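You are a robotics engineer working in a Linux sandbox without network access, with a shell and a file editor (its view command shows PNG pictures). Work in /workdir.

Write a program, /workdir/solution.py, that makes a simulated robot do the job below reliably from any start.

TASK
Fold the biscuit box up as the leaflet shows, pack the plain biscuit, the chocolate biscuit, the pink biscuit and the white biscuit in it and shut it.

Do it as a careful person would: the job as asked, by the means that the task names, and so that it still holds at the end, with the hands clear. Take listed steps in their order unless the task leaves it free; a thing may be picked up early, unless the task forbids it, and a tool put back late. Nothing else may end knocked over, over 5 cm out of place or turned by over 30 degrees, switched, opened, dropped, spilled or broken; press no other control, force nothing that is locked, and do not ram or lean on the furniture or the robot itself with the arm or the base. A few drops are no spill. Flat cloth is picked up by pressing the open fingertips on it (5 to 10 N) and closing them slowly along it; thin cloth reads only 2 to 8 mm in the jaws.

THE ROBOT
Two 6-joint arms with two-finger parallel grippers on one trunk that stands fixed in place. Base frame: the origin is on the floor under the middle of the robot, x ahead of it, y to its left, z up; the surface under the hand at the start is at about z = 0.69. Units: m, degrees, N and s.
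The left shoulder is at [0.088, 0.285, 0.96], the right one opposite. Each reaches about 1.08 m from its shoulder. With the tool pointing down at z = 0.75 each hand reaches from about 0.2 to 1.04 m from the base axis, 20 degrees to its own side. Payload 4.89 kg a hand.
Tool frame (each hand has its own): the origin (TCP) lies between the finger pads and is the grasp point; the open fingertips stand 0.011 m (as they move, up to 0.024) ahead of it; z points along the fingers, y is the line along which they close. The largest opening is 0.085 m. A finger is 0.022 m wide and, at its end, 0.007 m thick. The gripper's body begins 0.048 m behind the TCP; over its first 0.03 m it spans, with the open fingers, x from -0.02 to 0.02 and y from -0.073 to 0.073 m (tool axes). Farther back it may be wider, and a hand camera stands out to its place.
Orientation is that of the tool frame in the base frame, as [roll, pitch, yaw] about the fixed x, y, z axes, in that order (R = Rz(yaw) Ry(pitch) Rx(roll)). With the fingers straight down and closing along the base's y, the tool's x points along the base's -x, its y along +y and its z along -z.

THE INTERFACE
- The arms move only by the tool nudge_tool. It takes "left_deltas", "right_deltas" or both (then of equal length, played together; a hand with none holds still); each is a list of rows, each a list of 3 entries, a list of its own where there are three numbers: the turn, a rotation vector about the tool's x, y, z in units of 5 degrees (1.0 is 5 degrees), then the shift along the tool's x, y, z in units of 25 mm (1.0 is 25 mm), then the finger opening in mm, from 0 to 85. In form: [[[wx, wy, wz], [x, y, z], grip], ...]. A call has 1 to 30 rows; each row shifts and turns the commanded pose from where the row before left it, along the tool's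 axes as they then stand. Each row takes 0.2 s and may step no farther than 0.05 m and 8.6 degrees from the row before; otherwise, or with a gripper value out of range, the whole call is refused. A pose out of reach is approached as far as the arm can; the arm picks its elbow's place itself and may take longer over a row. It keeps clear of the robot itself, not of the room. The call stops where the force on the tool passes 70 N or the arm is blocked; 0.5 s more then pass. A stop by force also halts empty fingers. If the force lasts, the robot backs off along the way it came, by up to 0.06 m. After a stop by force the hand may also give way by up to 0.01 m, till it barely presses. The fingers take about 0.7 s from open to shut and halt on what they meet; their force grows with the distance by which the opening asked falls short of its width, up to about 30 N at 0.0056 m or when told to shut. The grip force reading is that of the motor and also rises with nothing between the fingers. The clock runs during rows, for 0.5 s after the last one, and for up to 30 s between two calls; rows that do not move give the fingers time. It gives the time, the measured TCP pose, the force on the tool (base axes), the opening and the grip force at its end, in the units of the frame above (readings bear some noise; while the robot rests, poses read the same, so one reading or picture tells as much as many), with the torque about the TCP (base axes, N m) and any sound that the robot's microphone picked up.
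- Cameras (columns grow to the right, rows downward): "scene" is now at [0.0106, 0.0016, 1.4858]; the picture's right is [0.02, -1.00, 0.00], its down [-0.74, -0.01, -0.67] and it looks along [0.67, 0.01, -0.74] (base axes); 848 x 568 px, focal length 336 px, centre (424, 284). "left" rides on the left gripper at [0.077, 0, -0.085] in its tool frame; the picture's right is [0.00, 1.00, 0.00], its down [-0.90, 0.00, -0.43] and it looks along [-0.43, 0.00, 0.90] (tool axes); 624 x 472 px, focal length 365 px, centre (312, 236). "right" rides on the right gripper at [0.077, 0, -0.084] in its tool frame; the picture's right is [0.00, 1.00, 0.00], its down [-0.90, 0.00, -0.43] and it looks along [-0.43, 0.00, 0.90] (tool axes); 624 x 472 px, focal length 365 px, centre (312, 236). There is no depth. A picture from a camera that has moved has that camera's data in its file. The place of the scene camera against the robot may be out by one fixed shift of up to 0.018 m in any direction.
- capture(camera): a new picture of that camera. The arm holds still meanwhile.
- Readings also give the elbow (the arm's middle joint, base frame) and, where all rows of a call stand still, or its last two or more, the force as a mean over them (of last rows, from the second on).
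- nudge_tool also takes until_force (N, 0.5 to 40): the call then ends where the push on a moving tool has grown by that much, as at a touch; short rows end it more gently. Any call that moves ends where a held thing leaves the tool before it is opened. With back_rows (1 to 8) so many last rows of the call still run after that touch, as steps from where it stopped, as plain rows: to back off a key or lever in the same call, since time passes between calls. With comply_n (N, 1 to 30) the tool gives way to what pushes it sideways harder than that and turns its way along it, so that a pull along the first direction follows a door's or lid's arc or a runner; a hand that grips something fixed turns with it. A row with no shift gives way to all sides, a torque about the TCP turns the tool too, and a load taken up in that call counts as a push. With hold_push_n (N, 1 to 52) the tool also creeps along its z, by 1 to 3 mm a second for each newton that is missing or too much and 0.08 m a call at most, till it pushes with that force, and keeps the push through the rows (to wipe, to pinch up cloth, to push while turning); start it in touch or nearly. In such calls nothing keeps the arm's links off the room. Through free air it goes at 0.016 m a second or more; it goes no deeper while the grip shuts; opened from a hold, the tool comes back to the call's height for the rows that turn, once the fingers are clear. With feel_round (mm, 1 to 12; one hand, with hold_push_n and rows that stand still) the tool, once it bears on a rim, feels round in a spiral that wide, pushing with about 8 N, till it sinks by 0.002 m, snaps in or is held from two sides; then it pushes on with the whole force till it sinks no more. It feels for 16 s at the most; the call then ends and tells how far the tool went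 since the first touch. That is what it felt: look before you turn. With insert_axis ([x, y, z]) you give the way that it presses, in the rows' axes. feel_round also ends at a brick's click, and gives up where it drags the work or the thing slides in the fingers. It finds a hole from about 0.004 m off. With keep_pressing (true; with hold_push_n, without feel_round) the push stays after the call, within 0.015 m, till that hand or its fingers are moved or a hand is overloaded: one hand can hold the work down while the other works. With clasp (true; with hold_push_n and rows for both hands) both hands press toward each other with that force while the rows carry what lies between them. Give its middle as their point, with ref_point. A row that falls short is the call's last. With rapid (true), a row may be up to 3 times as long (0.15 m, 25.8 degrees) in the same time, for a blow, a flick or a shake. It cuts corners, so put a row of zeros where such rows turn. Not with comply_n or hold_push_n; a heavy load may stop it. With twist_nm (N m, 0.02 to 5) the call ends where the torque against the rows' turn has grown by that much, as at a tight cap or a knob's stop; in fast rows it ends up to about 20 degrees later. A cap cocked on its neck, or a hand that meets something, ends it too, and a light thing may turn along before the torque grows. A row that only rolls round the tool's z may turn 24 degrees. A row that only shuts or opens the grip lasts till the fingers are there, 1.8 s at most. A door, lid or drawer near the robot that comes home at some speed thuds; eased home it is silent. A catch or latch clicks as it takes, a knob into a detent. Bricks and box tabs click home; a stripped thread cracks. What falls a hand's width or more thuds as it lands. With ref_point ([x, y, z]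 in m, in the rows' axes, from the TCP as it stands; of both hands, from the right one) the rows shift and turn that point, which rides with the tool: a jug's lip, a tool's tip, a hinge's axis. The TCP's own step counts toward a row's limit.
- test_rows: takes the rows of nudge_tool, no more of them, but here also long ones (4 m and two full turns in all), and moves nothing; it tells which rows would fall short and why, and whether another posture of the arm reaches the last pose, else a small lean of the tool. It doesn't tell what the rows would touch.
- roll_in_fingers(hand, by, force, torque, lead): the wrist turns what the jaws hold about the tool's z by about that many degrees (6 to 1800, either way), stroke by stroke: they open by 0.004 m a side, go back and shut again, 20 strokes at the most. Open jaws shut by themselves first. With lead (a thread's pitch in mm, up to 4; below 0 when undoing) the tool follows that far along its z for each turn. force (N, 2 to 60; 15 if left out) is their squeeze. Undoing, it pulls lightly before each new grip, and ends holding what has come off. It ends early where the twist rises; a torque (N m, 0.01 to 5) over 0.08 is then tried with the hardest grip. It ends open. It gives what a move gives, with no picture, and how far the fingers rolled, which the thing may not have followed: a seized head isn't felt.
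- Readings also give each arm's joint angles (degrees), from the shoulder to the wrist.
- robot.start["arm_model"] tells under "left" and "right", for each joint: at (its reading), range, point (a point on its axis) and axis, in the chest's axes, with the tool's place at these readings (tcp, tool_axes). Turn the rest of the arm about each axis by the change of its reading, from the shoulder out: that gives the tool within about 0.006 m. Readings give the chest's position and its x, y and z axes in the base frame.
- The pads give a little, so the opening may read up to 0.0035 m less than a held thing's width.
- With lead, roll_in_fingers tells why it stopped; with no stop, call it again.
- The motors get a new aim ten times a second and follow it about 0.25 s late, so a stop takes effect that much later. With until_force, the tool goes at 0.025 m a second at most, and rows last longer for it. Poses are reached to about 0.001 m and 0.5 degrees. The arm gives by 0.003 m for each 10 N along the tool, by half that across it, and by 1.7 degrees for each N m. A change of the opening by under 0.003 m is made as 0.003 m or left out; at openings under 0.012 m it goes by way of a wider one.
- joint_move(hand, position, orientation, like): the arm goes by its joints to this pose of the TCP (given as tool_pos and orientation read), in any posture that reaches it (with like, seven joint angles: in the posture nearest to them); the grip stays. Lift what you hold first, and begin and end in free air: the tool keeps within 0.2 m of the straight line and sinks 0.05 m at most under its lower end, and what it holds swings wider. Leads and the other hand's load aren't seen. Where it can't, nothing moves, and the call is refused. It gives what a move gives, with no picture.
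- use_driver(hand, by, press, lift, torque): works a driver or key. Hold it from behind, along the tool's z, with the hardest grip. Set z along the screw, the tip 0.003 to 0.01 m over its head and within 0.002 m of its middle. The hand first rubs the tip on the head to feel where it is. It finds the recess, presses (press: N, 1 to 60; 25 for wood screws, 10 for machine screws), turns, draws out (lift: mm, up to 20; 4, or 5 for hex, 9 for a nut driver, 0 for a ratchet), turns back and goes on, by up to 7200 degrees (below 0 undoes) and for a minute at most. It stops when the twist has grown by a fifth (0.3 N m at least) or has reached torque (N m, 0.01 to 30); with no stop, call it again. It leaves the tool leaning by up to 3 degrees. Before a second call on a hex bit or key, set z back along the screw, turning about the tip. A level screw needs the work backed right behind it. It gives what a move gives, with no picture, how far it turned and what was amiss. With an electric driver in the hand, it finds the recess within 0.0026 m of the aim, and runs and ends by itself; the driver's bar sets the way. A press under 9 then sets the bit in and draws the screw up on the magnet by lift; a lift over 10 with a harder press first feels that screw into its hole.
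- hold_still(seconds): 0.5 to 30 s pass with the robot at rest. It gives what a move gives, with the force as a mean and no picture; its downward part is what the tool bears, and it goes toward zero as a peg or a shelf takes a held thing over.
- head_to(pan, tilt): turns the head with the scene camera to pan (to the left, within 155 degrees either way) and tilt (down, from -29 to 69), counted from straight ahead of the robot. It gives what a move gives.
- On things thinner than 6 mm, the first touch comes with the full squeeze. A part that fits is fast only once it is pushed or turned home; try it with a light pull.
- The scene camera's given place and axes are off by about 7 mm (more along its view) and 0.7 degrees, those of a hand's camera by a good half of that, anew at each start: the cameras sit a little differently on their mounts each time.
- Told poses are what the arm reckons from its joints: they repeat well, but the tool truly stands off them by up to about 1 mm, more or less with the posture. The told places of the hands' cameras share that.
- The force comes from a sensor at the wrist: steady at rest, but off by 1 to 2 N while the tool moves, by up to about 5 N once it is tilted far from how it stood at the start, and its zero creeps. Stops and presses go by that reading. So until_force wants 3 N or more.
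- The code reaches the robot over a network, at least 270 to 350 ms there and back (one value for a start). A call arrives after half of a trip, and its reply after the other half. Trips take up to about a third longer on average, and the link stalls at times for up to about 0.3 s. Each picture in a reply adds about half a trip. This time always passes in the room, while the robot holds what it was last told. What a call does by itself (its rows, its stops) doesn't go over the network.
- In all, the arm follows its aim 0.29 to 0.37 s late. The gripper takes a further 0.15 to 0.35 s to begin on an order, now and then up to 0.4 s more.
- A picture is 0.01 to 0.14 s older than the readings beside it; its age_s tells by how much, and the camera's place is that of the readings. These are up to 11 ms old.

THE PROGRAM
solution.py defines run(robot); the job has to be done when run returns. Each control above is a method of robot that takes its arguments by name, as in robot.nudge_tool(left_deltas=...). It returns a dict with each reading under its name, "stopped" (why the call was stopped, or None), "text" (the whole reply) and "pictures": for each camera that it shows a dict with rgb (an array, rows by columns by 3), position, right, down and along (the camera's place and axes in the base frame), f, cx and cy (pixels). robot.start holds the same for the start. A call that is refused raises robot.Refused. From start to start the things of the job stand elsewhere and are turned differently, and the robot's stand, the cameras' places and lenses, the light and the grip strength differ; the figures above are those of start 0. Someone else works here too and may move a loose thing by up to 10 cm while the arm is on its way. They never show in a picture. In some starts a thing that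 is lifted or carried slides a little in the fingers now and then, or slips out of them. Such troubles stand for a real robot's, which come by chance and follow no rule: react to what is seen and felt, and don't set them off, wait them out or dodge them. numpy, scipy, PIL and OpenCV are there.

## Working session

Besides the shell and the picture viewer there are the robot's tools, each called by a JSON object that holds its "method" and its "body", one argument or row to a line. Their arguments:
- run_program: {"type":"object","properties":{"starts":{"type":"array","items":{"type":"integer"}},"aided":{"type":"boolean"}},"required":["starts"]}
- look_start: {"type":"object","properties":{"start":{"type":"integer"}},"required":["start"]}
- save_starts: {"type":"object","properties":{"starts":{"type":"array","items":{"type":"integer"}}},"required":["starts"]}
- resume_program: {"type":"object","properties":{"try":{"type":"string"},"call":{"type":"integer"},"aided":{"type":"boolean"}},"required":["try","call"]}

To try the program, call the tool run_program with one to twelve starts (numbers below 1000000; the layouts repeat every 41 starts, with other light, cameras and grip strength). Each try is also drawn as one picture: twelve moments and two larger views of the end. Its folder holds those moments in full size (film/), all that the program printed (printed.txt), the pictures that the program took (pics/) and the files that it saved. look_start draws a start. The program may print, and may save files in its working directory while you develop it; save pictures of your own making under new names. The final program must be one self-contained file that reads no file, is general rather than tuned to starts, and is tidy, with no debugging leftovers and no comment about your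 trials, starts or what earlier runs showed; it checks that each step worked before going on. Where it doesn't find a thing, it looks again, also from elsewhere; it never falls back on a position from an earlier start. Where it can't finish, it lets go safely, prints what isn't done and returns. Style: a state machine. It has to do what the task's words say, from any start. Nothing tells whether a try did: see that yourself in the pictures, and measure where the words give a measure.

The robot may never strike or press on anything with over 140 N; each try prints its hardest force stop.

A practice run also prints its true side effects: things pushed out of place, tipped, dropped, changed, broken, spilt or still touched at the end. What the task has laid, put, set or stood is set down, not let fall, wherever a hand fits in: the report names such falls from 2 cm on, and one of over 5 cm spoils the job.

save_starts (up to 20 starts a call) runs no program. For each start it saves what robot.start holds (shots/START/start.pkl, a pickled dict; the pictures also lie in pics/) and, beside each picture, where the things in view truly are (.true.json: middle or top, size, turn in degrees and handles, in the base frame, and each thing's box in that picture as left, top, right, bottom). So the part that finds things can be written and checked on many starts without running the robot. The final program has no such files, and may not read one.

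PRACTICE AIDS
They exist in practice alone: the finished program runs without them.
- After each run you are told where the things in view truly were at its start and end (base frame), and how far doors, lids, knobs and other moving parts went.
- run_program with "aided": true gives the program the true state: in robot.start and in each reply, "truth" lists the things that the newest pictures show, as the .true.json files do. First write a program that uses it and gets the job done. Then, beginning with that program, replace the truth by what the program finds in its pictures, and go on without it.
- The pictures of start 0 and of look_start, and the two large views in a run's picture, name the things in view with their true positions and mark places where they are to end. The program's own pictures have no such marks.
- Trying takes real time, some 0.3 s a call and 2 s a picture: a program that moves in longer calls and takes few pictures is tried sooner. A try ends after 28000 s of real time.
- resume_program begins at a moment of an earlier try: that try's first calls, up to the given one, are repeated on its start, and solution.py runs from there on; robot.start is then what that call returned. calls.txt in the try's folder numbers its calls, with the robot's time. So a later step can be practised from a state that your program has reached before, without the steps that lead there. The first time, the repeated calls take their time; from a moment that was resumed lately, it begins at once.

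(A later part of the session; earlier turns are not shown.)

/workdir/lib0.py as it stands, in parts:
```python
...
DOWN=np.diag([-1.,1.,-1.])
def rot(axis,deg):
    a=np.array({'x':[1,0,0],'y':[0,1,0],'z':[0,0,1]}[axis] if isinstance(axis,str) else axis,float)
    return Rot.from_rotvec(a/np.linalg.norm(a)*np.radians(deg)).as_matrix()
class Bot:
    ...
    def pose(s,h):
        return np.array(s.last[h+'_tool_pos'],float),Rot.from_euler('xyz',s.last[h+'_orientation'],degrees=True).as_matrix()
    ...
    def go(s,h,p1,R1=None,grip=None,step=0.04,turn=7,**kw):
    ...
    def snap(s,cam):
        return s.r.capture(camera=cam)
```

{"method": "run_program", "body": {
  "starts": [0],
  "aided": true
}}

```text
start 0: the program ran to its end; ended at 27 s after 19 calls; force stops 0; side effects: none; picture: runs/003_start0/film.png
truly, at the start (base frame, m): biscuit box middle [0.722, -0.101, 0.691], turned -116.0 degrees; plain biscuit middle [0.791, 0.125, 0.708], turned -16.0 degrees; biscuit box inside top [0.724, -0.101, 0.693], turned -116.0 degrees; chocolate biscuit middle [0.812, 0.207, 0.708], turned 34.0 degrees; pink biscuit middle [0.702, 0.151, 0.708], turned 84.0 degrees; white biscuit middle [0.723, 0.234, 0.708], turned 134.0 degrees; biscuit box right front ear middle [0.582, -0.157, 0.691], turned to -0.0 degrees (shut 90.0, open 0.0); biscuit box right side middle [0.674, -0.202, 0.691], turned to -0.0 degrees (shut 90.0, open 0.0); biscuit box front wall middle [0.63, -0.056, 0.691], turned to -0.0 degrees (shut 90.0, open 0.0); biscuit box wall top middle [0.604, -0.044, 0.691], turned to -0.0 degrees (shut 90.0, open 0.0); biscuit box inner wall middle [0.578, -0.032, 0.691], turned to -0.0 degrees (shut 90.0, open 0.0); biscuit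 box right back ear middle [0.766, -0.246, 0.691], turned to 0.0 degrees (shut 90.0, open 0.0); biscuit box back wall middle [0.815, -0.145, 0.691], turned to -0.0 degrees (shut 90.0, open 0.0); biscuit box left front ear middle [0.678, 0.045, 0.691], turned to -0.0 degrees (shut 90.0, open 0.0); biscuit box right lid wing middle [0.861, -0.28, 0.691], turned to 0.0 degrees (shut 90.0, open 0.0); biscuit box left side middle [0.771, 0.001, 0.691], turned to -0.0 degrees (shut 90.0, open 0.0)
truly, at the end (base frame, m): biscuit box middle [0.722, -0.101, 0.691], turned -116.0 degrees; plain biscuit middle [0.791, 0.125, 0.708], turned -16.0 degrees; biscuit box inside top [0.724, -0.101, 0.693], turned -116.0 degrees; chocolate biscuit middle [0.812, 0.207, 0.708], turned 34.0 degrees; pink biscuit middle [0.702, 0.151, 0.708], turned 84.0 degrees; white biscuit middle [0.723, 0.234, 0.708], turned 134.0 degrees; biscuit box right front ear middle [0.582, -0.157, 0.691], turned to -0.0 degrees (shut 90.0, open 0.0); biscuit box right side middle [0.674, -0.202, 0.691], turned to -0.0 degrees (shut 90.0, open 0.0); biscuit box front wall middle [0.63, -0.056, 0.691], turned to -0.0 degrees (shut 90.0, open 0.0); biscuit box wall top middle [0.604, -0.044, 0.691], turned to -0.0 degrees (shut 90.0, open 0.0); biscuit box inner wall middle [0.578, -0.032, 0.691], turned to -0.0 degrees (shut 90.0, open 0.0); biscuit box right back ear middle [0.766, -0.246, 0.691], turned to 0.0 degrees (shut 90.0, open 0.0); biscuit box back wall middle [0.815, -0.145, 0.691], turned to -0.0 degrees (shut 90.0, open 0.0); biscuit box left front ear middle [0.678, 0.045, 0.691], turned to -0.0 degrees (shut 90.0, open 0.0); biscuit box left side middle [0.771, 0.001, 0.691], turned to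 -0.0 degrees (shut 90.0, open 0.0); biscuit box right lid wing middle [0.861, -0.28, 0.691], turned to 0.0 degrees (shut 90.0, open 0.0)
truly, parts that move: biscuit box right front ear turns from 90 (shut) to 0 (open) degrees: -0 at the start, -0 to -0 on the way, -0 at the end; biscuit box right side turns from 90 (shut) to 0 (open) degrees: -0 at the start, -0 to -0 on the way, -0 at the end; biscuit box front wall turns from 90 (shut) to 0 (open) degrees: -0 at the start, -0 to -0 on the way, -0 at the end; biscuit box wall top turns from 90 (shut) to 0 (open) degrees: -0 at the start, -0 to -0 on the way, -0 at the end; biscuit box inner wall turns from 90 (shut) to 0 (open) degrees: -0 at the start, -0 to -0 on the way, -0 at the end; biscuit box right back ear turns from 90 (shut) to 0 (open) degrees: 0 at the start, 0 to 0 on the way, 0 at the end; biscuit box back wall turns from 90 (shut) to 0 (open) degrees: -0 at the start, -0 to -0 on the way, -0 at the end; biscuit box left front ear turns from 90 (shut) to 0 (open) degrees: -0 at the start, -0 to -0 on the way, -0 at the end
52, 0.052, 0.028], "yaw": 34.0, "tilt": 0, "foot_top_z": [0.694, 0.722]}, {"name": "pink biscuit", "centre": [0.702, 0.151, 0.708], "size": [0.052, 0.052, 0.028], "yaw": 84.0, "tilt": 0, "foot_top_z": [0.694, 0.722]}, {"name": "white biscuit", "centre": [0.723, 0.234, 0.708], "size": [0.052, 0.052, 0.028], "yaw": 134.0, "tilt": 0, "foot_top_z": [0.694, 0.722]}, {"name": "biscuit box back wall", "centre": [0.815, -0.145, 0.691], "moves": "turns", "axis": [-0.43, -0.9, 0.0], "pivot": [0.791, -0.134, 0.691], "now": -0.0, "shut_open": [90.0, 0.0]}, {"name": "biscuit box lid", "centre": [0.902, -0.187, 0.691], "moves": "turns", "axis": [-0.43, -0.9, 0.0], "pivot": [0.837, -0.156, 0.691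], "now": 0.0, "shut_open": [90.0, 0.0]}, {"name": "biscuit box right lid wing", "centre": [0.861, -0.28, 0.691], "handles": [[0.865, -0.299, 0.691]], "moves": "turns", "axis": [-0.9, 0.43, 0.0], "pivot": [0.867, -0.261, 0.691], "now": 0.0, "shut_open": [90.0, 0.0]}, {"name": "biscuit box right back ear", "centre": [0.766, -0.246, 0.691], "handles": [[0.787, -0.251, 0.691]], "moves": "turns", "axis": [-0.43, -0.9, 0.0], "pivot": [0.74, -0.234, 0.691], "now": 0.0, "shut_open": [90.0, 0.0]}, {"name": "biscuit box left lid wing", "centre": [0.949, -0.096, 0.691], "handles": [[0.966, -0.088, 0.691]], "moves": "turns", "axis": [0.9, -0.43, 0.0], "pivot": [0.938, -0.113, 0.691], "now": 0.0, "shut_open": [90.0, 0.0]}, {"name": "biscuit box left back ear", "centre": [0.863, -0.044, 0.691], "handles": [[0.878, -0.062, 0.691]], "moves": "turns", "axis": [-0.43, -0.9, 0.0], "pivot": [0.837, -0.031, 0.691], "now": 0.0, "shut_open": [90.0, 0.0]}, {"name": "biscuit box lid flap", "centre": [0.985, -0.227, 0.691], "handles": [[0.998, -0.233, 0.691]], "moves": "turns", "axis": [-0.43, -0.9, 0.0], "pivot": [0.966, -0.217, 0.691], "now": 0.0, "shut_open": [90.0, 0.0]}, {"name": "biscuit box right side", "centre": [0.674, -0.202, 0.691], "moves": "turns", "axis": [-0.9, 0.43, 0.0], "pivot": [0.685, -0.179, 0.691], "now": -0.0, "shut_open": [90.0, 0.0]}, {"name": "biscuit box left side", "centre": [0.771, 0.001, 0.691], "moves": "turns", "axis": [0.9, -0.43, 0.0], "pivot": [0.76, -0.023, 0.691], "now": -0.0, "shut_open": [90.0, 0.0]}, {"name": "biscuit box front wall", "centre": [0.63, -0.056, 0.691], "moves": "turns", "axis": [0.43, 0.9, 0.0], "pivot": [0.653, -0.068, 0.691], "now": -0.0, "shut_open": [90.0, 0.0]}]
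right at [ 0.5572 -0.2094  0.7617] err [-0.4  0.6  1.7] F [1.3, 0.0, -0.6] t 26.4 []
```

```bash
cd /workdir; ls -R runs/003_start0; cut -c1-600 runs/003_start0/printed.txt; cat runs/003_start0/calls.txt | cut -c1-200
```

```text
runs/003_start0:
calls.txt
film
film.png
pics
printed.txt
solution.py

runs/003_start0/film:
00_0s.png
01_0s.png
02_7s.png
03_7s.png
04_15s.png
05_15s.png
06_22s.png
07_22s.png
08_27s.png
09_27s.png
10_27s.png
11_27s.png

runs/003_start0/pics:
000_left.json
000_left.png
000_right.json
000_right.png
000_scene.json
000_scene.png
002_left.json
002_left.png
004_left.json
004_left.png
007_left.json
007_left.png
009_left.json
009_left.png
011_left.json
011_left.png
015_right.json
015_right.png
017_right.json
017_right.png
020_right.json
020_right.png
022_right.json
022_right.png
['Refused', 'start']
[{"name": "biscuit box", "centre": [0.722, -0.101, 0.691], "size": [0.173, 0.153, 0.003], "yaw": -116.0, "tilt": 0, "foot_top_z": [0.69, 0.693]}, {"name": "plain biscuit", "centre": [0.791, 0.125, 0.708], "size": [0.052, 0.052, 0.028], "yaw": -16.0, "tilt": 0, "foot_top_z": [0.694, 0.722]}, {"name": "biscuit box inside", "top": [0.724, -0.101, 0.693], "size": [0.146, 0.116], "yaw": -116.0}, {"name": "chocolate biscuit", "centre": [0.812, 0.207, 0.708], "size": [0.052, 0.052, 0.028], "yaw": 34.0, "tilt": 0, "foot_top_z": [0.694, 0.722]}, {"name": "pink biscuit", "centre": [0.702, 0.151, 0.708],
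left at [0.7192 0.2199 0.9501] err [-0.8 -0.1  0.1] F [3.5, 0.0, -2.0] t 2.3 []
t: 2.3
left_tool_pos: [0.7192, 0.2199, 0.9501]
left_orientation: [-179.8, 44.8, -179.6]
left_wrist_force: [3.5, 0.0, -2.0]
left_ft_torque: [0.02, 0.14, -0.01]
left_width: 0.0853
left_finger_force: 0.1
left_joint angles: [7.6, 25.0, 0.0, 113.5, 183.0, 95.5, 5.7]
left_elbow: [0.2371, 0.389, 1.345]
right_tool_pos: [0.5722, -0.2193, 0.9828]
right_orientation: [180.0, -0.1, 179.9]
right_wrist_force: [0.4, -0.2, -0.1]
right_ft_torque: [0.01, 0.05, 0.01]
right_width: 0.0853
right_finger_force: 0.1
right_joint angles: [7.3, 9.9, 0.0, 103.2, 113.0, 90.0, 7.4]
right_elbow: [0.1321, -0.4041, 1.379]
left joints allow a turn about the tool's z of: [180.0, -170.0]
chest position: [0.0001, -0.0, 0.96]
chest axes: [[1.0, -0.0001, -0.0001], [0.0001, 1.0, 0.0], [0.0001, 0.0, 1.0]]
head pan, tilt: [1.0, 47.8]
taken
dict_keys(['stopped', 'text', 'taken', 'truth', 'pictures'])
left at [0.8207 0.2704 0.9001] err [0.7 0.4 0.1] F [3.5, -0.2, -1.5] t 4.7 []
left at [0.8203 0.1197 0.9   ] err [ 0.3 -0.3  0. ] F [3.6, 0.4, -1.4] t 7.1 []
left at [0.8202 0.1205 0.8395] err [ 0.2  0.5 -0.5] F [3.8, 0.1, -1.4] t 9.1 []
left at [0.819  0.2699 0.8403] err [-1.  -0.1  0.3] F [3.6, 0.3, -1.4] t 11.5 []
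left at [0.6003 0.4001 1.    ] err [0.3 0.1 0. ] F [-0.4, 0.0, 0.0] t 14.7 []
right at [ 0.5876 -0.0352  0.8597] err [ 0.4  0.  -0.3] F [1.3, 0.1, -0.4] t 16.9 []
[{"name": "biscuit box", "centre": [0.722, -0.101, 0.691], "size": [0.173, 0.153, 0.003], "yaw": -116.0, "tilt": 0, "foot_top_z": [0.69, 0.693]}, {"name": "plain biscuit", "centre": [0.791, 0.125, 0.708], "size": [0.052, 0.052, 0.028], "yaw": -16.0, "tilt": 0, "foot_top_z": [0.694, 0.722]}, {"name": "biscuit box inside", "top": [0.724, -0.101, 0.693], "size": [0.146, 0.116], "yaw": -116.0}, {"name": "chocolate biscuit", "centre": [0.812, 0.207, 0.708], "size": [0.052, 0.052, 0.028], "yaw": 34.0, "tilt": 0, "foot_top_z": [0.694, 0.722]}, {"name": "pink biscuit", "centre": [0.702, 0.151, 0.708],
right at [ 0.7219 -0.1014  0.8597] err [-0.1 -0.4 -0.3] F [1.0, 0.6, -0.8] t 19.2 []
[{"name": "biscuit box", "centre": [0.722, -0.101, 0.691], "size": [0.173, 0.153, 0.003], "yaw": -116.0, "tilt": 0, "foot_top_z": [0.69, 0.693]}, {"name": "plain biscuit", "centre": [0.791, 0.125, 0.708], "size": [0.052, 0.052, 0.028], "yaw": -16.0, "tilt": 0, "foot_top_z": [0.694, 0.722]}, {"name": "biscuit box inside", "top": [0.724, -0.101, 0.693], "size": [0.146, 0.116], "yaw": -116.0}, {"name": "chocolate biscuit", "centre": [0.812, 0.207, 0.708], "size": [0.052, 0.052, 0.028], "yaw": 34.0, "tilt": 0, "foot_top_z": [0.694, 0.722]}, {"name": "pink biscuit", "centre": [0.702, 0.151, 0.708],
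right at [ 0.8494 -0.1635  0.8596] err [-7.4  3.3 -0.4] F [0.3, 0.1, -0.7] t 21.5 []
[{"name": "biscuit box", "centre": [0.722, -0.101, 0.691], "size": [0.173, 0.153, 0.003], "yaw": -116.0, "tilt": 0, "foot_top_z": [0.69, 0.693]}, {"name": "plain biscuit", "centre": [0.791, 0.125, 0.708], "size": [0.052, 0.052, 0.028], "yaw": -16.0, "tilt": 0, "foot_top_z": [0.694, 0.722]}, {"name": "biscuit box inside", "top": [0.724, -0.101, 0.693], "size": [0.146, 0.116], "yaw": -116.0}, {"name": "chocolate biscuit", "centre": [0.812, 0.207, 0.708], "size": [0.052, 0.052, 0.028], "yaw": 34.0, "tilt": 0, "foot_top_z": [0.694, 0.722]}, {"name": "pink biscuit", "centre": [0.702, 0.151, 0.708],
right at [ 0.5572 -0.2094  0.7617] err [-0.4  0.6  1.7] F [1.3, 0.0, -0.6] t 26.4 []
1 2.3 s nudge_tool
2 2.6 s capture
3 4.7 s nudge_tool
4 5.0 s capture
5 7.1 s nudge_tool
6 7.5 s capture
7 9.1 s nudge_tool
8 9.4 s capture
9 11.5 s nudge_tool
10 11.9 s capture
11 14.7 s nudge_tool
12 16.9 s nudge_tool
13 17.2 s capture
14 19.2 s nudge_tool
15 19.5 s capture
16 21.5 s nudge_tool
17 21.9 s capture
18 26.4 s nudge_tool
19 26.7 s capture
```

View /workdir/runs/003_start0/film.png

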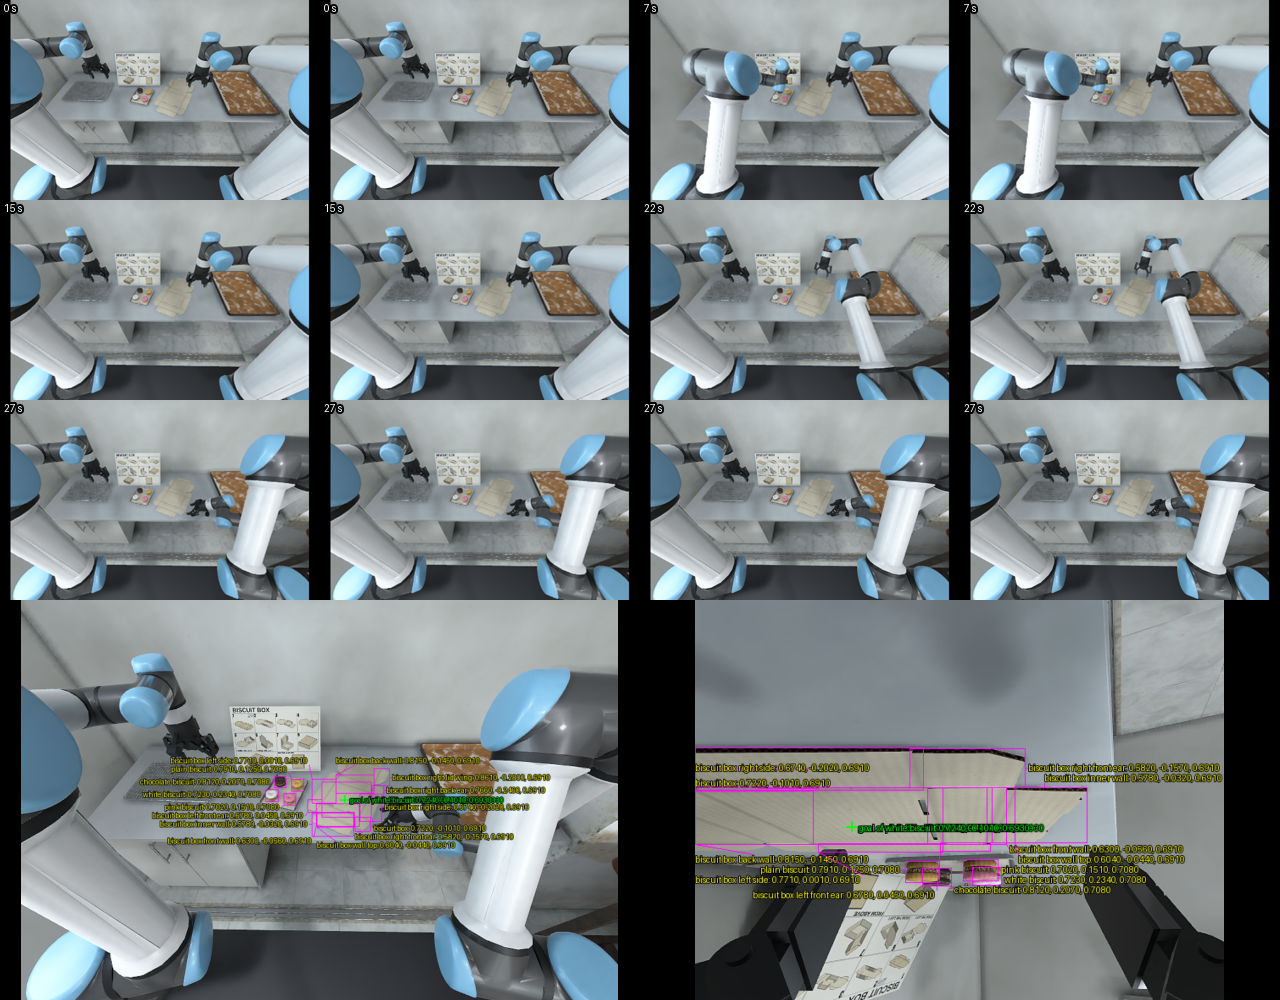

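```bash
cd /workdir; python3 -c "
from PIL import Image
P='runs/003_start0/pics/'
def mont(names,out,sc=1.5,cols=2,r=180):
    ims=[Image.open(P+n+'.png').convert('RGB').rotate(r) for n in names]
    w,h=int(ims[0].width*sc),int(ims[0].height*sc)
    M=Image.new('RGB',(cols*w,((len(ims)+cols-1)//cols)*h))
    for i,im in enumerate(ims): M.paste(im.resize((w,h),Image.LANCZOS),((i%cols)*w,(i//cols)*h))
    M.save(out)
mont(['004_left','007_left','011_left','009_left'],'w/leaf.png')
mont(['015_right','017_right','020_right','022_right'],'w/blank.png')
mont(['002_left'],'w/leaf1.png',3,1)
"
```

```text
(no output)
```

View /workdir/w/leaf.png

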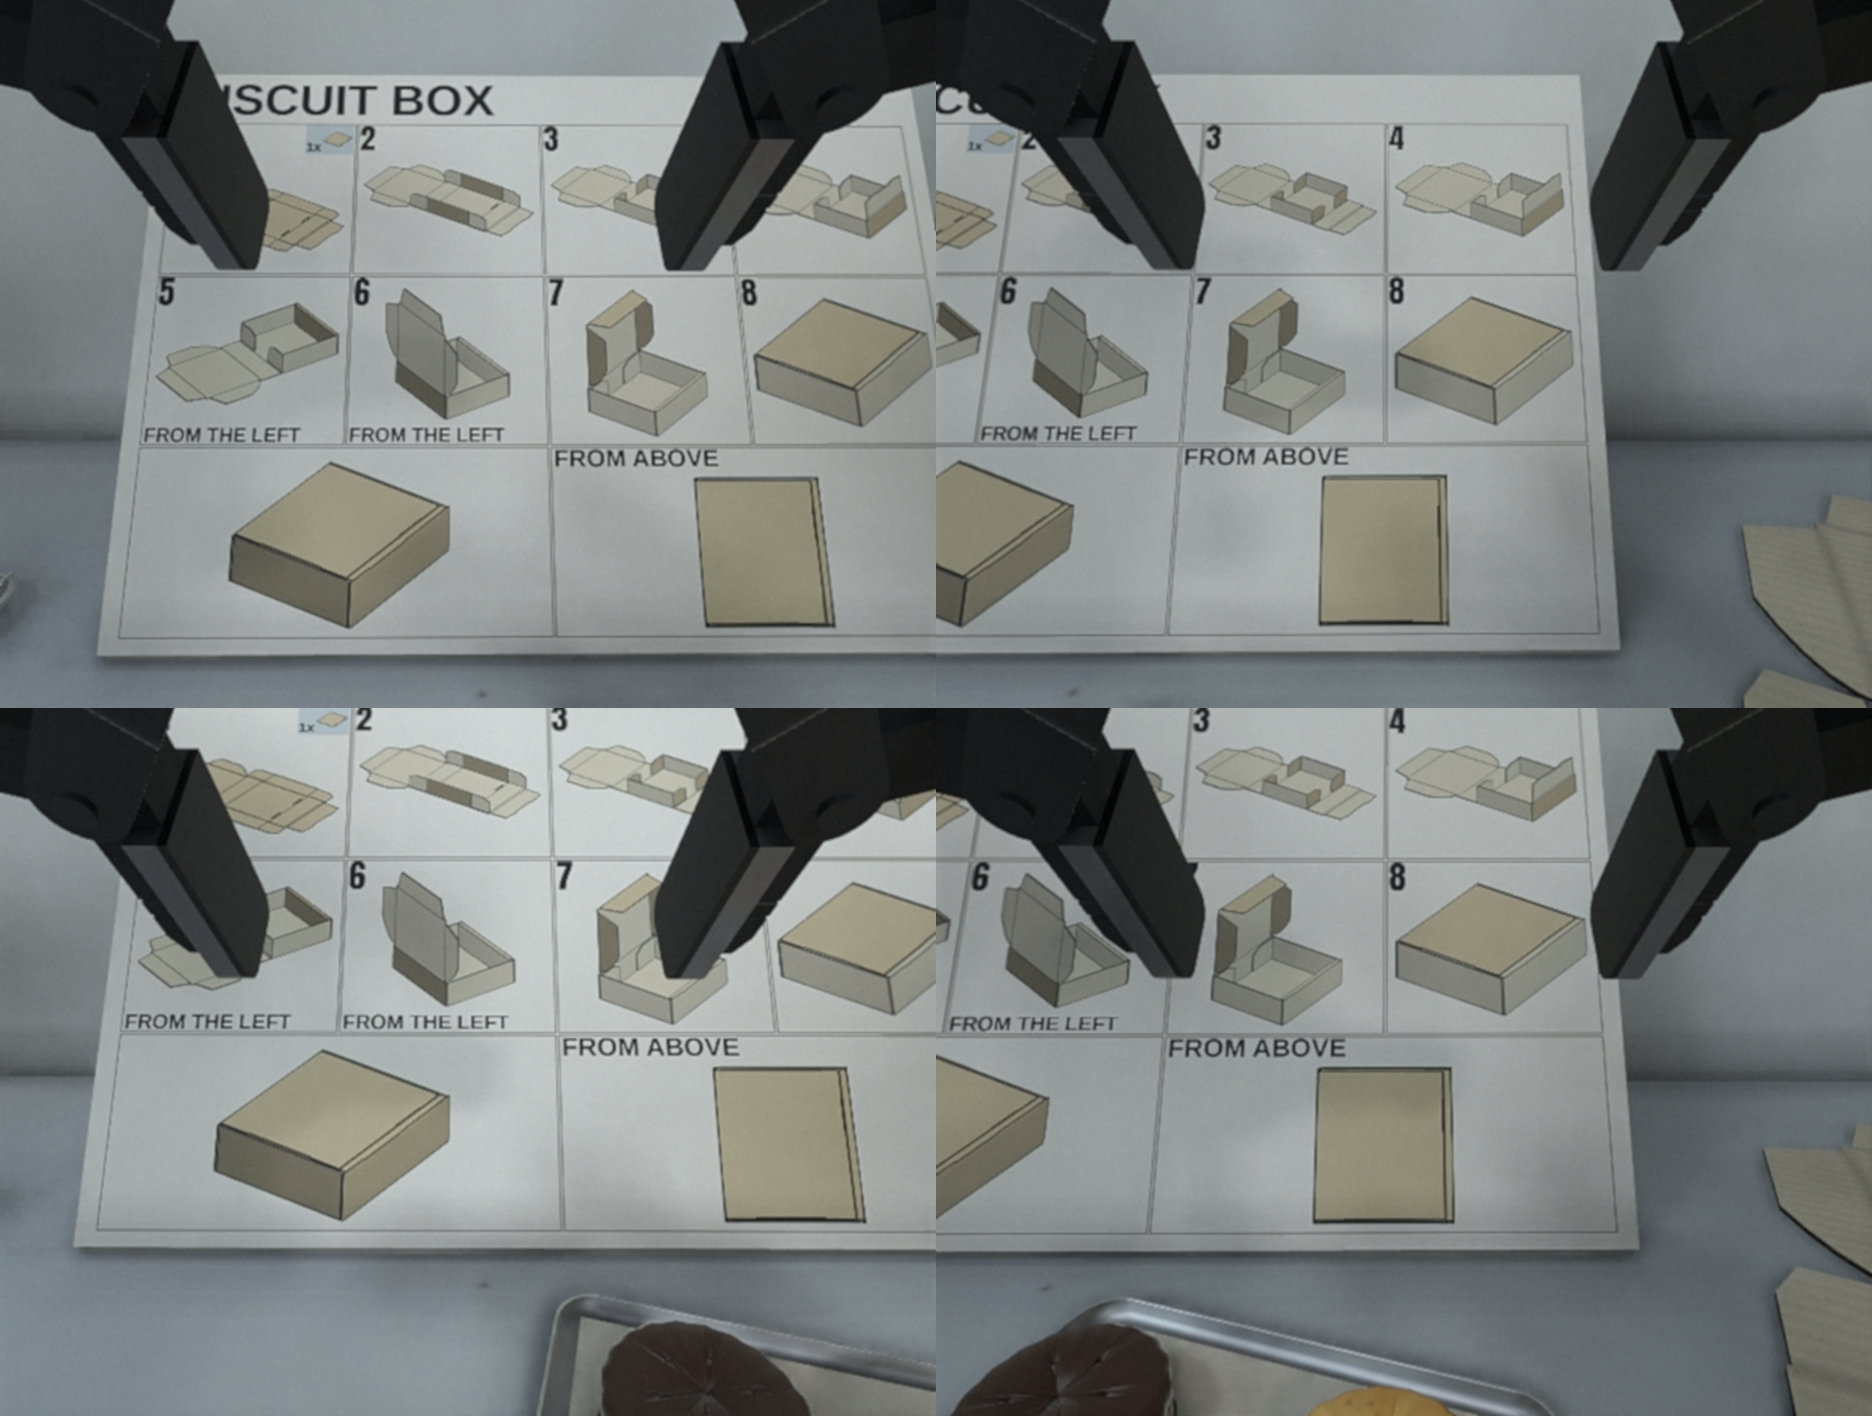

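View /workdir/w/blank.png

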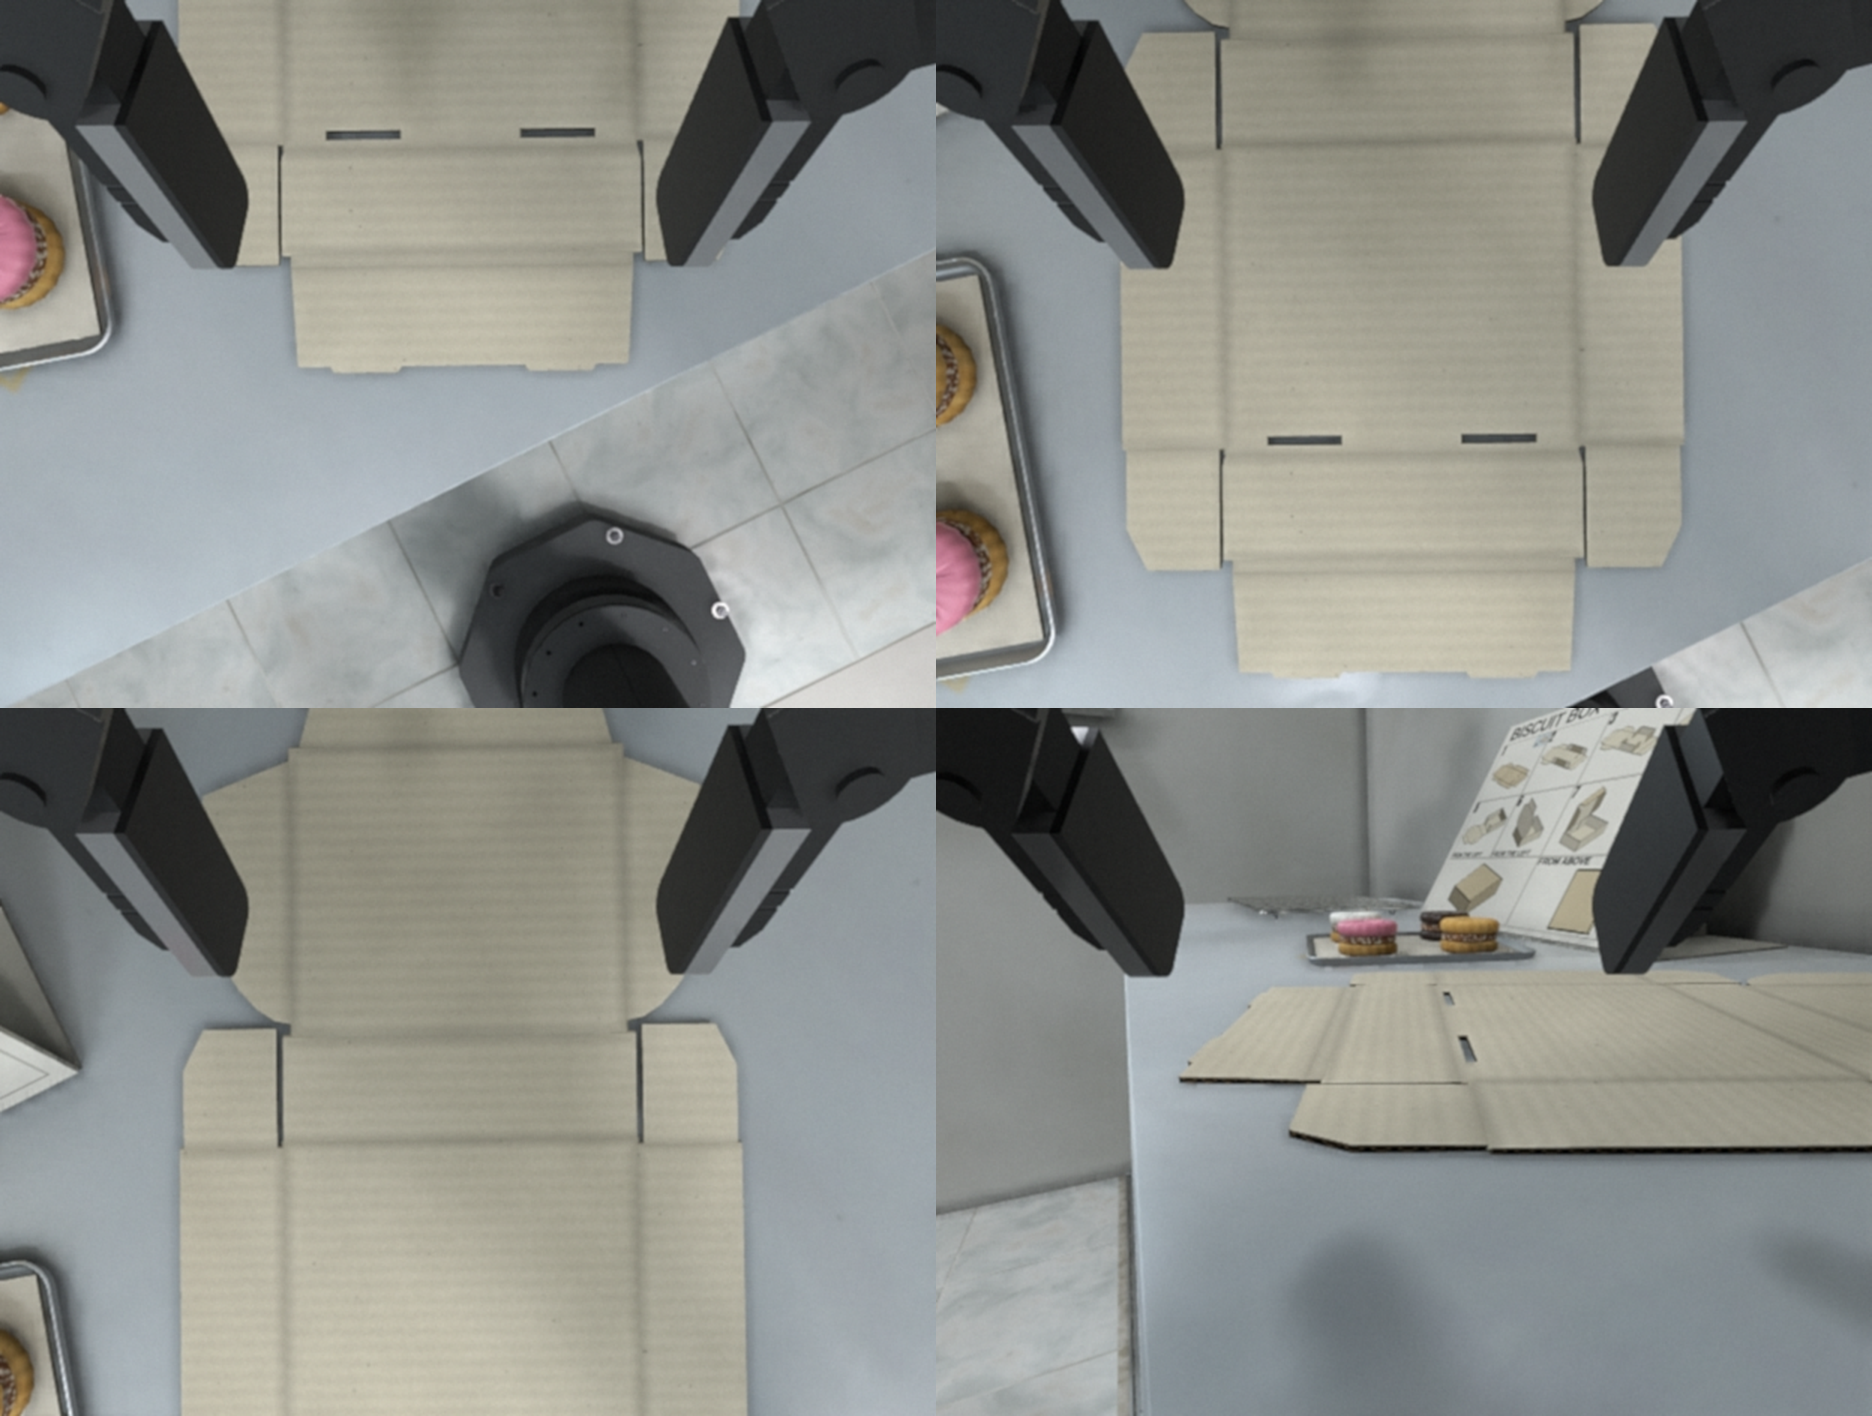

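```bash
cd /workdir; cat > tools.py <<'EOF'
import numpy as np, json, cv2, glob, os
from PIL import Image, ImageDraw
def load(path):
    d=json.load(open(path+'.json'))
    for k in('position','right','down','along'): d[k]=np.array(d[k])
    d['rgb']=np.array(Image.open(path+'.png').convert('RGB')); return d
def proj(c,P):
    d=np.asarray(P)-c['position']; z=d@c['along']
    return np.stack([c['cx']+c['f']*(d@c['right'])/z,c['cy']+c['f']*(d@c['down'])/z],-1)
def ortho(c,o,yaw,ur,vr,z,res):
    u=np.arange(ur[1],ur[0],-res); v=np.arange(vr[1],vr[0],-res)
    U,V=np.meshgrid(u,v,indexing='ij'); a=np.radians(yaw)
    P=np.stack([o[0]+U*np.cos(a)-V*np.sin(a),o[1]+U*np.sin(a)+V*np.cos(a),np.full_like(U,z)],-1)
    q=(proj(c,P)-0.5).astype(np.float32)
    return cv2.remap(c['rgb'],q[...,0],q[...,1],cv2.INTER_CUBIC)
def mont(ims,out,sc=1.0,cols=3,labels=None):
    ims=[Image.fromarray(i) if isinstance(i,np.ndarray) else i for i in ims]
    w,h=int(max(i.width for i in ims)*sc),int(max(i.height for i in ims)*sc)
    cols=min(cols,len(ims))
    M=Image.new('RGB',(cols*w,((len(ims)+cols-1)//cols)*h))
    for i,im in enumerate(ims):
        im=im.resize((int(im.width*sc),int(im.height*sc)),Image.LANCZOS)
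        if labels: ImageDraw.Draw(im).text((3,3),labels[i],fill=(255,0,0))
        M.paste(im,((i%cols)*w,(i//cols)*h))
    M.save(out)
def lastrun(): return sorted(glob.glob('/workdir/runs/*'),key=os.path.getmtime)[-1]
EOF
python3 -c "
from tools import *
ims=[]
for n,ur in(('017_right',(-0.2,0.14)),('020_right',(0.0,0.34))):
    c=load('runs/003_start0/pics/'+n); im=ortho(c,(0.722,-0.101),-25.6,ur,(-0.15,0.15),0.693,0.0004)
    im=Image.fromarray(im); d=ImageDraw.Draw(im)
    for k in range(-20,35,2):
        y=(ur[1]-k/100)/0.0004; d.line((0,y,25,y),fill='red'); d.text((27,y-5),str(k*10),fill='red')
        x=(0.15-k/100)/0.0004; d.line((x,0,x,15),fill='red'); d.text((x-8,17),str(k*10),fill='red')
    ims.append(im)
mont(ims,'w/o.png')
"
```

```text
(no output)
```

View /workdir/w/o.png

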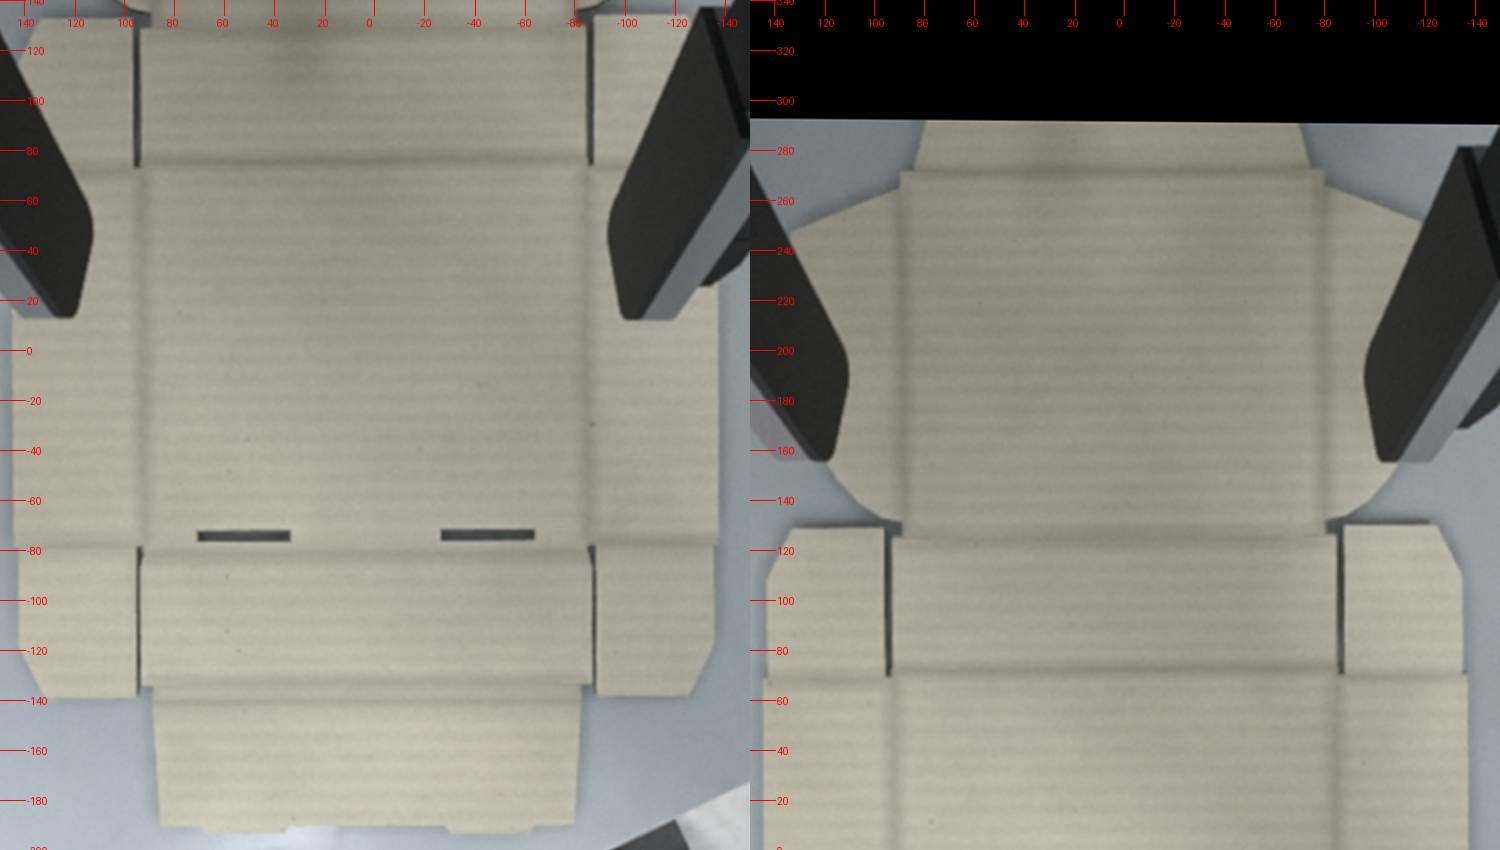

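```bash
cd /workdir; python3 -c "
import json,numpy as np,collections,pickle
A=collections.defaultdict(list)
for s in range(40):
    T={}
    for c in ('scene','right','left'):
        for t in json.load(open(f'shots/{s}/pics/000_{c}.true.json'))['things']: T[t['name']]=t
    b=T['biscuit box']; a=np.radians(b['yaw']+90)
    R=np.array([[np.cos(a),np.sin(a),0],[-np.sin(a),np.cos(a),0],[0,0,1]])
    for n,t in T.items():
        if 'pivot' in t:
            A[n].append(np.r_[R@(np.array(t['centre'])-b['centre']),R@(np.array(t['pivot'])-b['centre']),R@(np.array(t.get('handles',[b['centre']])[0])-b['centre'])][[0,1,3,4,6,7]])
    bs=np.array([R@(np.array(T[n+' biscuit']['centre'])-b['centre']) for n in('plain','pink','white','chocolate')])
    d=pickle.load(open(f'shots/{s}/start.pkl','rb'))
    if s<12: print(s,bs.mean(0).round(3),bs[:,1].min().round(3),[round(d['pictures'][c]['f']) for c in('scene','left','right')],d['pictures']['scene']['rgb'].shape,d['pictures']['left']['rgb'].shape,d['chest position'],d['left_tool_pos'],d['right_tool_pos'],d['head pan, tilt'])
for n,v in A.items(): print(n,len(v),(np.mean(v,0)*1000).round(1),(np.std(v,0)*1000).round(1))
"
```

```text
0 [-0.091  0.267  0.017] 0.218 [336, 365, 365] (568, 848, 3) (472, 624, 3) [0.0, -0.0, 0.96] [0.6151, 0.3972, 1.0153] [0.5721, -0.2191, 0.9829] [1.0, 47.8]
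1 [-0.012  0.279  0.017] 0.228 [402, 365, 365] (568, 848, 3) (472, 624, 3) [0.0002, -0.0001, 0.9601] [0.6187, 0.4644, 0.9604] [0.621, -0.1875, 0.9952] [7.5, 48.2]
2 [-0.058  0.292  0.017] 0.234 [320, 365, 365] (568, 848, 3) (472, 624, 3) [-0.0, 0.0, 0.96] [0.6607, 0.3312, 0.96] [0.5218, -0.2045, 0.983] [6.9, 53.0]
3 [-0.015  0.312  0.017] 0.251 [435, 365, 365] (568, 848, 3) (472, 624, 3) [-0.0002, -0.0001, 0.96] [0.6631, 0.3491, 0.931] [0.622, -0.1865, 1.0209] [-0.2, 50.4]
4 [0.065 0.276 0.017] 0.218 [344, 365, 365] (568, 848, 3) (472, 624, 3) [-0.0002, 0.0, 0.9601] [0.7001, 0.3527, 0.9606] [0.7053, -0.323, 0.9962] [0.5, 47.9]
5 [-0.131  0.235  0.017] 0.189 [334, 365, 365] (568, 848, 3) (472, 624, 3) [0.0002, 0.0, 0.9599] [0.5406, 0.287, 0.9427] [0.647, -0.1745, 0.9927] [3.3, 51.0]
6 [-0.068  0.269  0.017] 0.207 [357, 365, 365] (568, 848, 3) (472, 624, 3) [0.0001, -0.0, 0.9601] [0.6026, 0.3102, 1.0241] [0.6979, -0.2465, 1.0093] [1.5, 48.9]
7 [-0.025  0.269  0.017] 0.208 [427, 365, 365] (568, 848, 3) (472, 624, 3) [-0.0001, 0.0001, 0.96] [0.5979, 0.2176, 0.9398] [0.6198, -0.2872, 0.9669] [-12.5, 50.1]
8 [0.014 0.314 0.017] 0.263 [438, 365, 365] (568, 848, 3) (472, 624, 3) [-0.0001, 0.0001, 0.96] [0.743, 0.3033, 0.9292] [0.6989, -0.2192, 0.9241] [-7.9, 50.1]
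9 [-0.12   0.23   0.017] 0.187 [332, 365, 365] (568, 848, 3) (472, 624, 3) [0.0, -0.0, 0.96] [0.684, 0.3371, 0.9927] [0.5498, -0.1095, 0.9864] [20.2, 50.1]
10 [-0.003  0.251  0.017] 0.198 [370, 365, 365] (568, 848, 3) (472, 624, 3) [-0.0, 0.0, 0.9599] [0.5962, 0.2534, 0.9253] [0.5956, -0.3425, 0.9987] [-10.6, 50.3]
11 [-0.1    0.297  0.017] 0.234 [376, 365, 365] (568, 848, 3) (472, 624, 3) [-0.0001, -0.0001, 0.96] [0.7035, 0.2315, 0.9367] [0.6773, -0.2939, 0.9572] [-14.2, 50.9]
biscuit box right front ear 38 [-102.5 -111.9  -73.2 -112.7 -125.2 -107.7] [0.7 0.6 0.7 0.5 0.7 0.7]
biscuit box right side 40 [  -0.  -112.1   -0.   -86.5    0.     0. ] [0.7 0.4 0.6 0.4 0.  0. ]
biscuit box front wall 38 [-1.023e+02 -0.000e+00 -7.660e+01 -1.000e-01  0.000e+00  0.000e+00] [0.4 0.5 0.5 0.5 0.  0. ]
biscuit box wall top 34 [-131.1   -0.  -127.6   -0.     0.     0. ] [0.4 0.7 0.4 0.7 0.  0. ]
biscuit box inner wall 30 [-1.596e+02  2.000e-01 -1.343e+02  1.000e-01 -1.767e+02  2.000e-01] [0.4 0.8 0.4 0.7 0.4 0.9]
biscuit box right back ear 40 [ 101.7 -112.    73.2 -112.8  123.6 -107.8] [0.6 0.7 0.7 0.5 0.6 0.7]
biscuit box back wall 39 [102.3   0.   76.6  -0.    0.    0. ] [0.4 0.7 0.4 0.5 0.  0. ]
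biscuit box left front ear 21 [-102.4  112.1  -73.2  112.8 -125.1  101.9] [0.7 0.5 0.7 0.5 0.6 0.6]
biscuit box right lid wing 22 [ 202.6 -101.6  199.3  -82.   214.5 -117. ] [0.7 1.2 0.5 1.1 0.7 1.3]
biscuit box left side 27 [1.000e-01 1.122e+02 1.000e-01 8.660e+01 0.000e+00 0.000e+00] [0.7 0.4 0.6 0.4 0.  0. ]
biscuit box lid 17 [199.2   0.  127.6  -0.    0.    0. ] [0.5 1.1 0.4 0.7 0.  0. ]
biscuit box left back ear 5 [101.9 111.6  73.7 112.5 124.  101.5] [0.7 0.3 0.4 0.5 0.4 0.8]
biscuit box lid flap 4 [291.3  -0.8 270.3  -0.9 305.7  -0.8] [0.3 1.  0.2 1.3 0.2 1.2]
biscuit box left lid wing 3 [202.8 100.4 199.6  81.5 214.9 116.1] [0.3 0.8 0.3 0.8 0.5 0.8]
```

```bash
cd /workdir
cat > solution.py <<'EOF'
import sys; sys.path.insert(0,'/workdir')
from lib0 import *
def run(robot):
    b=Bot(robot)
    T={t['name']:t for t in robot.start['truth']}
    o=np.array(T['biscuit box']['centre']); o[2]=0.69; Rb=rot('z',T['biscuit box']['yaw']+90)
    W=lambda u,v,z:o+Rb@np.array([u,v,z])/1000
    def show(tag,h):
        p,R=b.pose(h); print(tag,(Rb.T@(p-o)*1000).round(1),(Rb.T@b.last[h+'_wrist_force']).round(1),b.last[h+'_width'],b.last['stopped'],b.last['t'],[ (t['name'][12:],t['now']) for t in b.last.get('truth',[]) if abs(t.get('now',0))>0.5])
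    Rr=Rb@rot('z',90)@DOWN
    b.go('right',W(0,-160,100),Rr,0)
    b.go('right',W(0,-160,35)); show('above','right')
    b.go('right',W(0,-160,10),until_force=3,step=0.002); show('touch','right'); print(b.last['text'])
    def row(dz,n=3): b.last=robot.nudge_tool(right_deltas=[[[0,0,0],[0,0,dz/25],0]]+[[[0,0,0],[0,0,0],0]]*n); show(f'row {dz}','right')
    for dz in (0,0,1,0,1,0,0,-1,-1,-1,-1,-1,0,.5,.5,.5,.5,.5): row(dz)
    b.snap('right')
    b.go('right',W(0,-160,60))
    Rl=Rb@rot('z',-90)@rot('y',-15)@DOWN
    b.go('left',W(0,30,150),Rl,0)
    b.go('left',W(0,30,35)); show('above','left')
    b.last=robot.nudge_tool(left_deltas=[[[0,0,0],[0,0,0],0]]*10,hold_push_n=10,keep_pressing=True); show('press','left'); print(b.last['text'])
    b.snap('right');b.snap('left');b.snap('scene')
EOF
```

```text
(no output)
```

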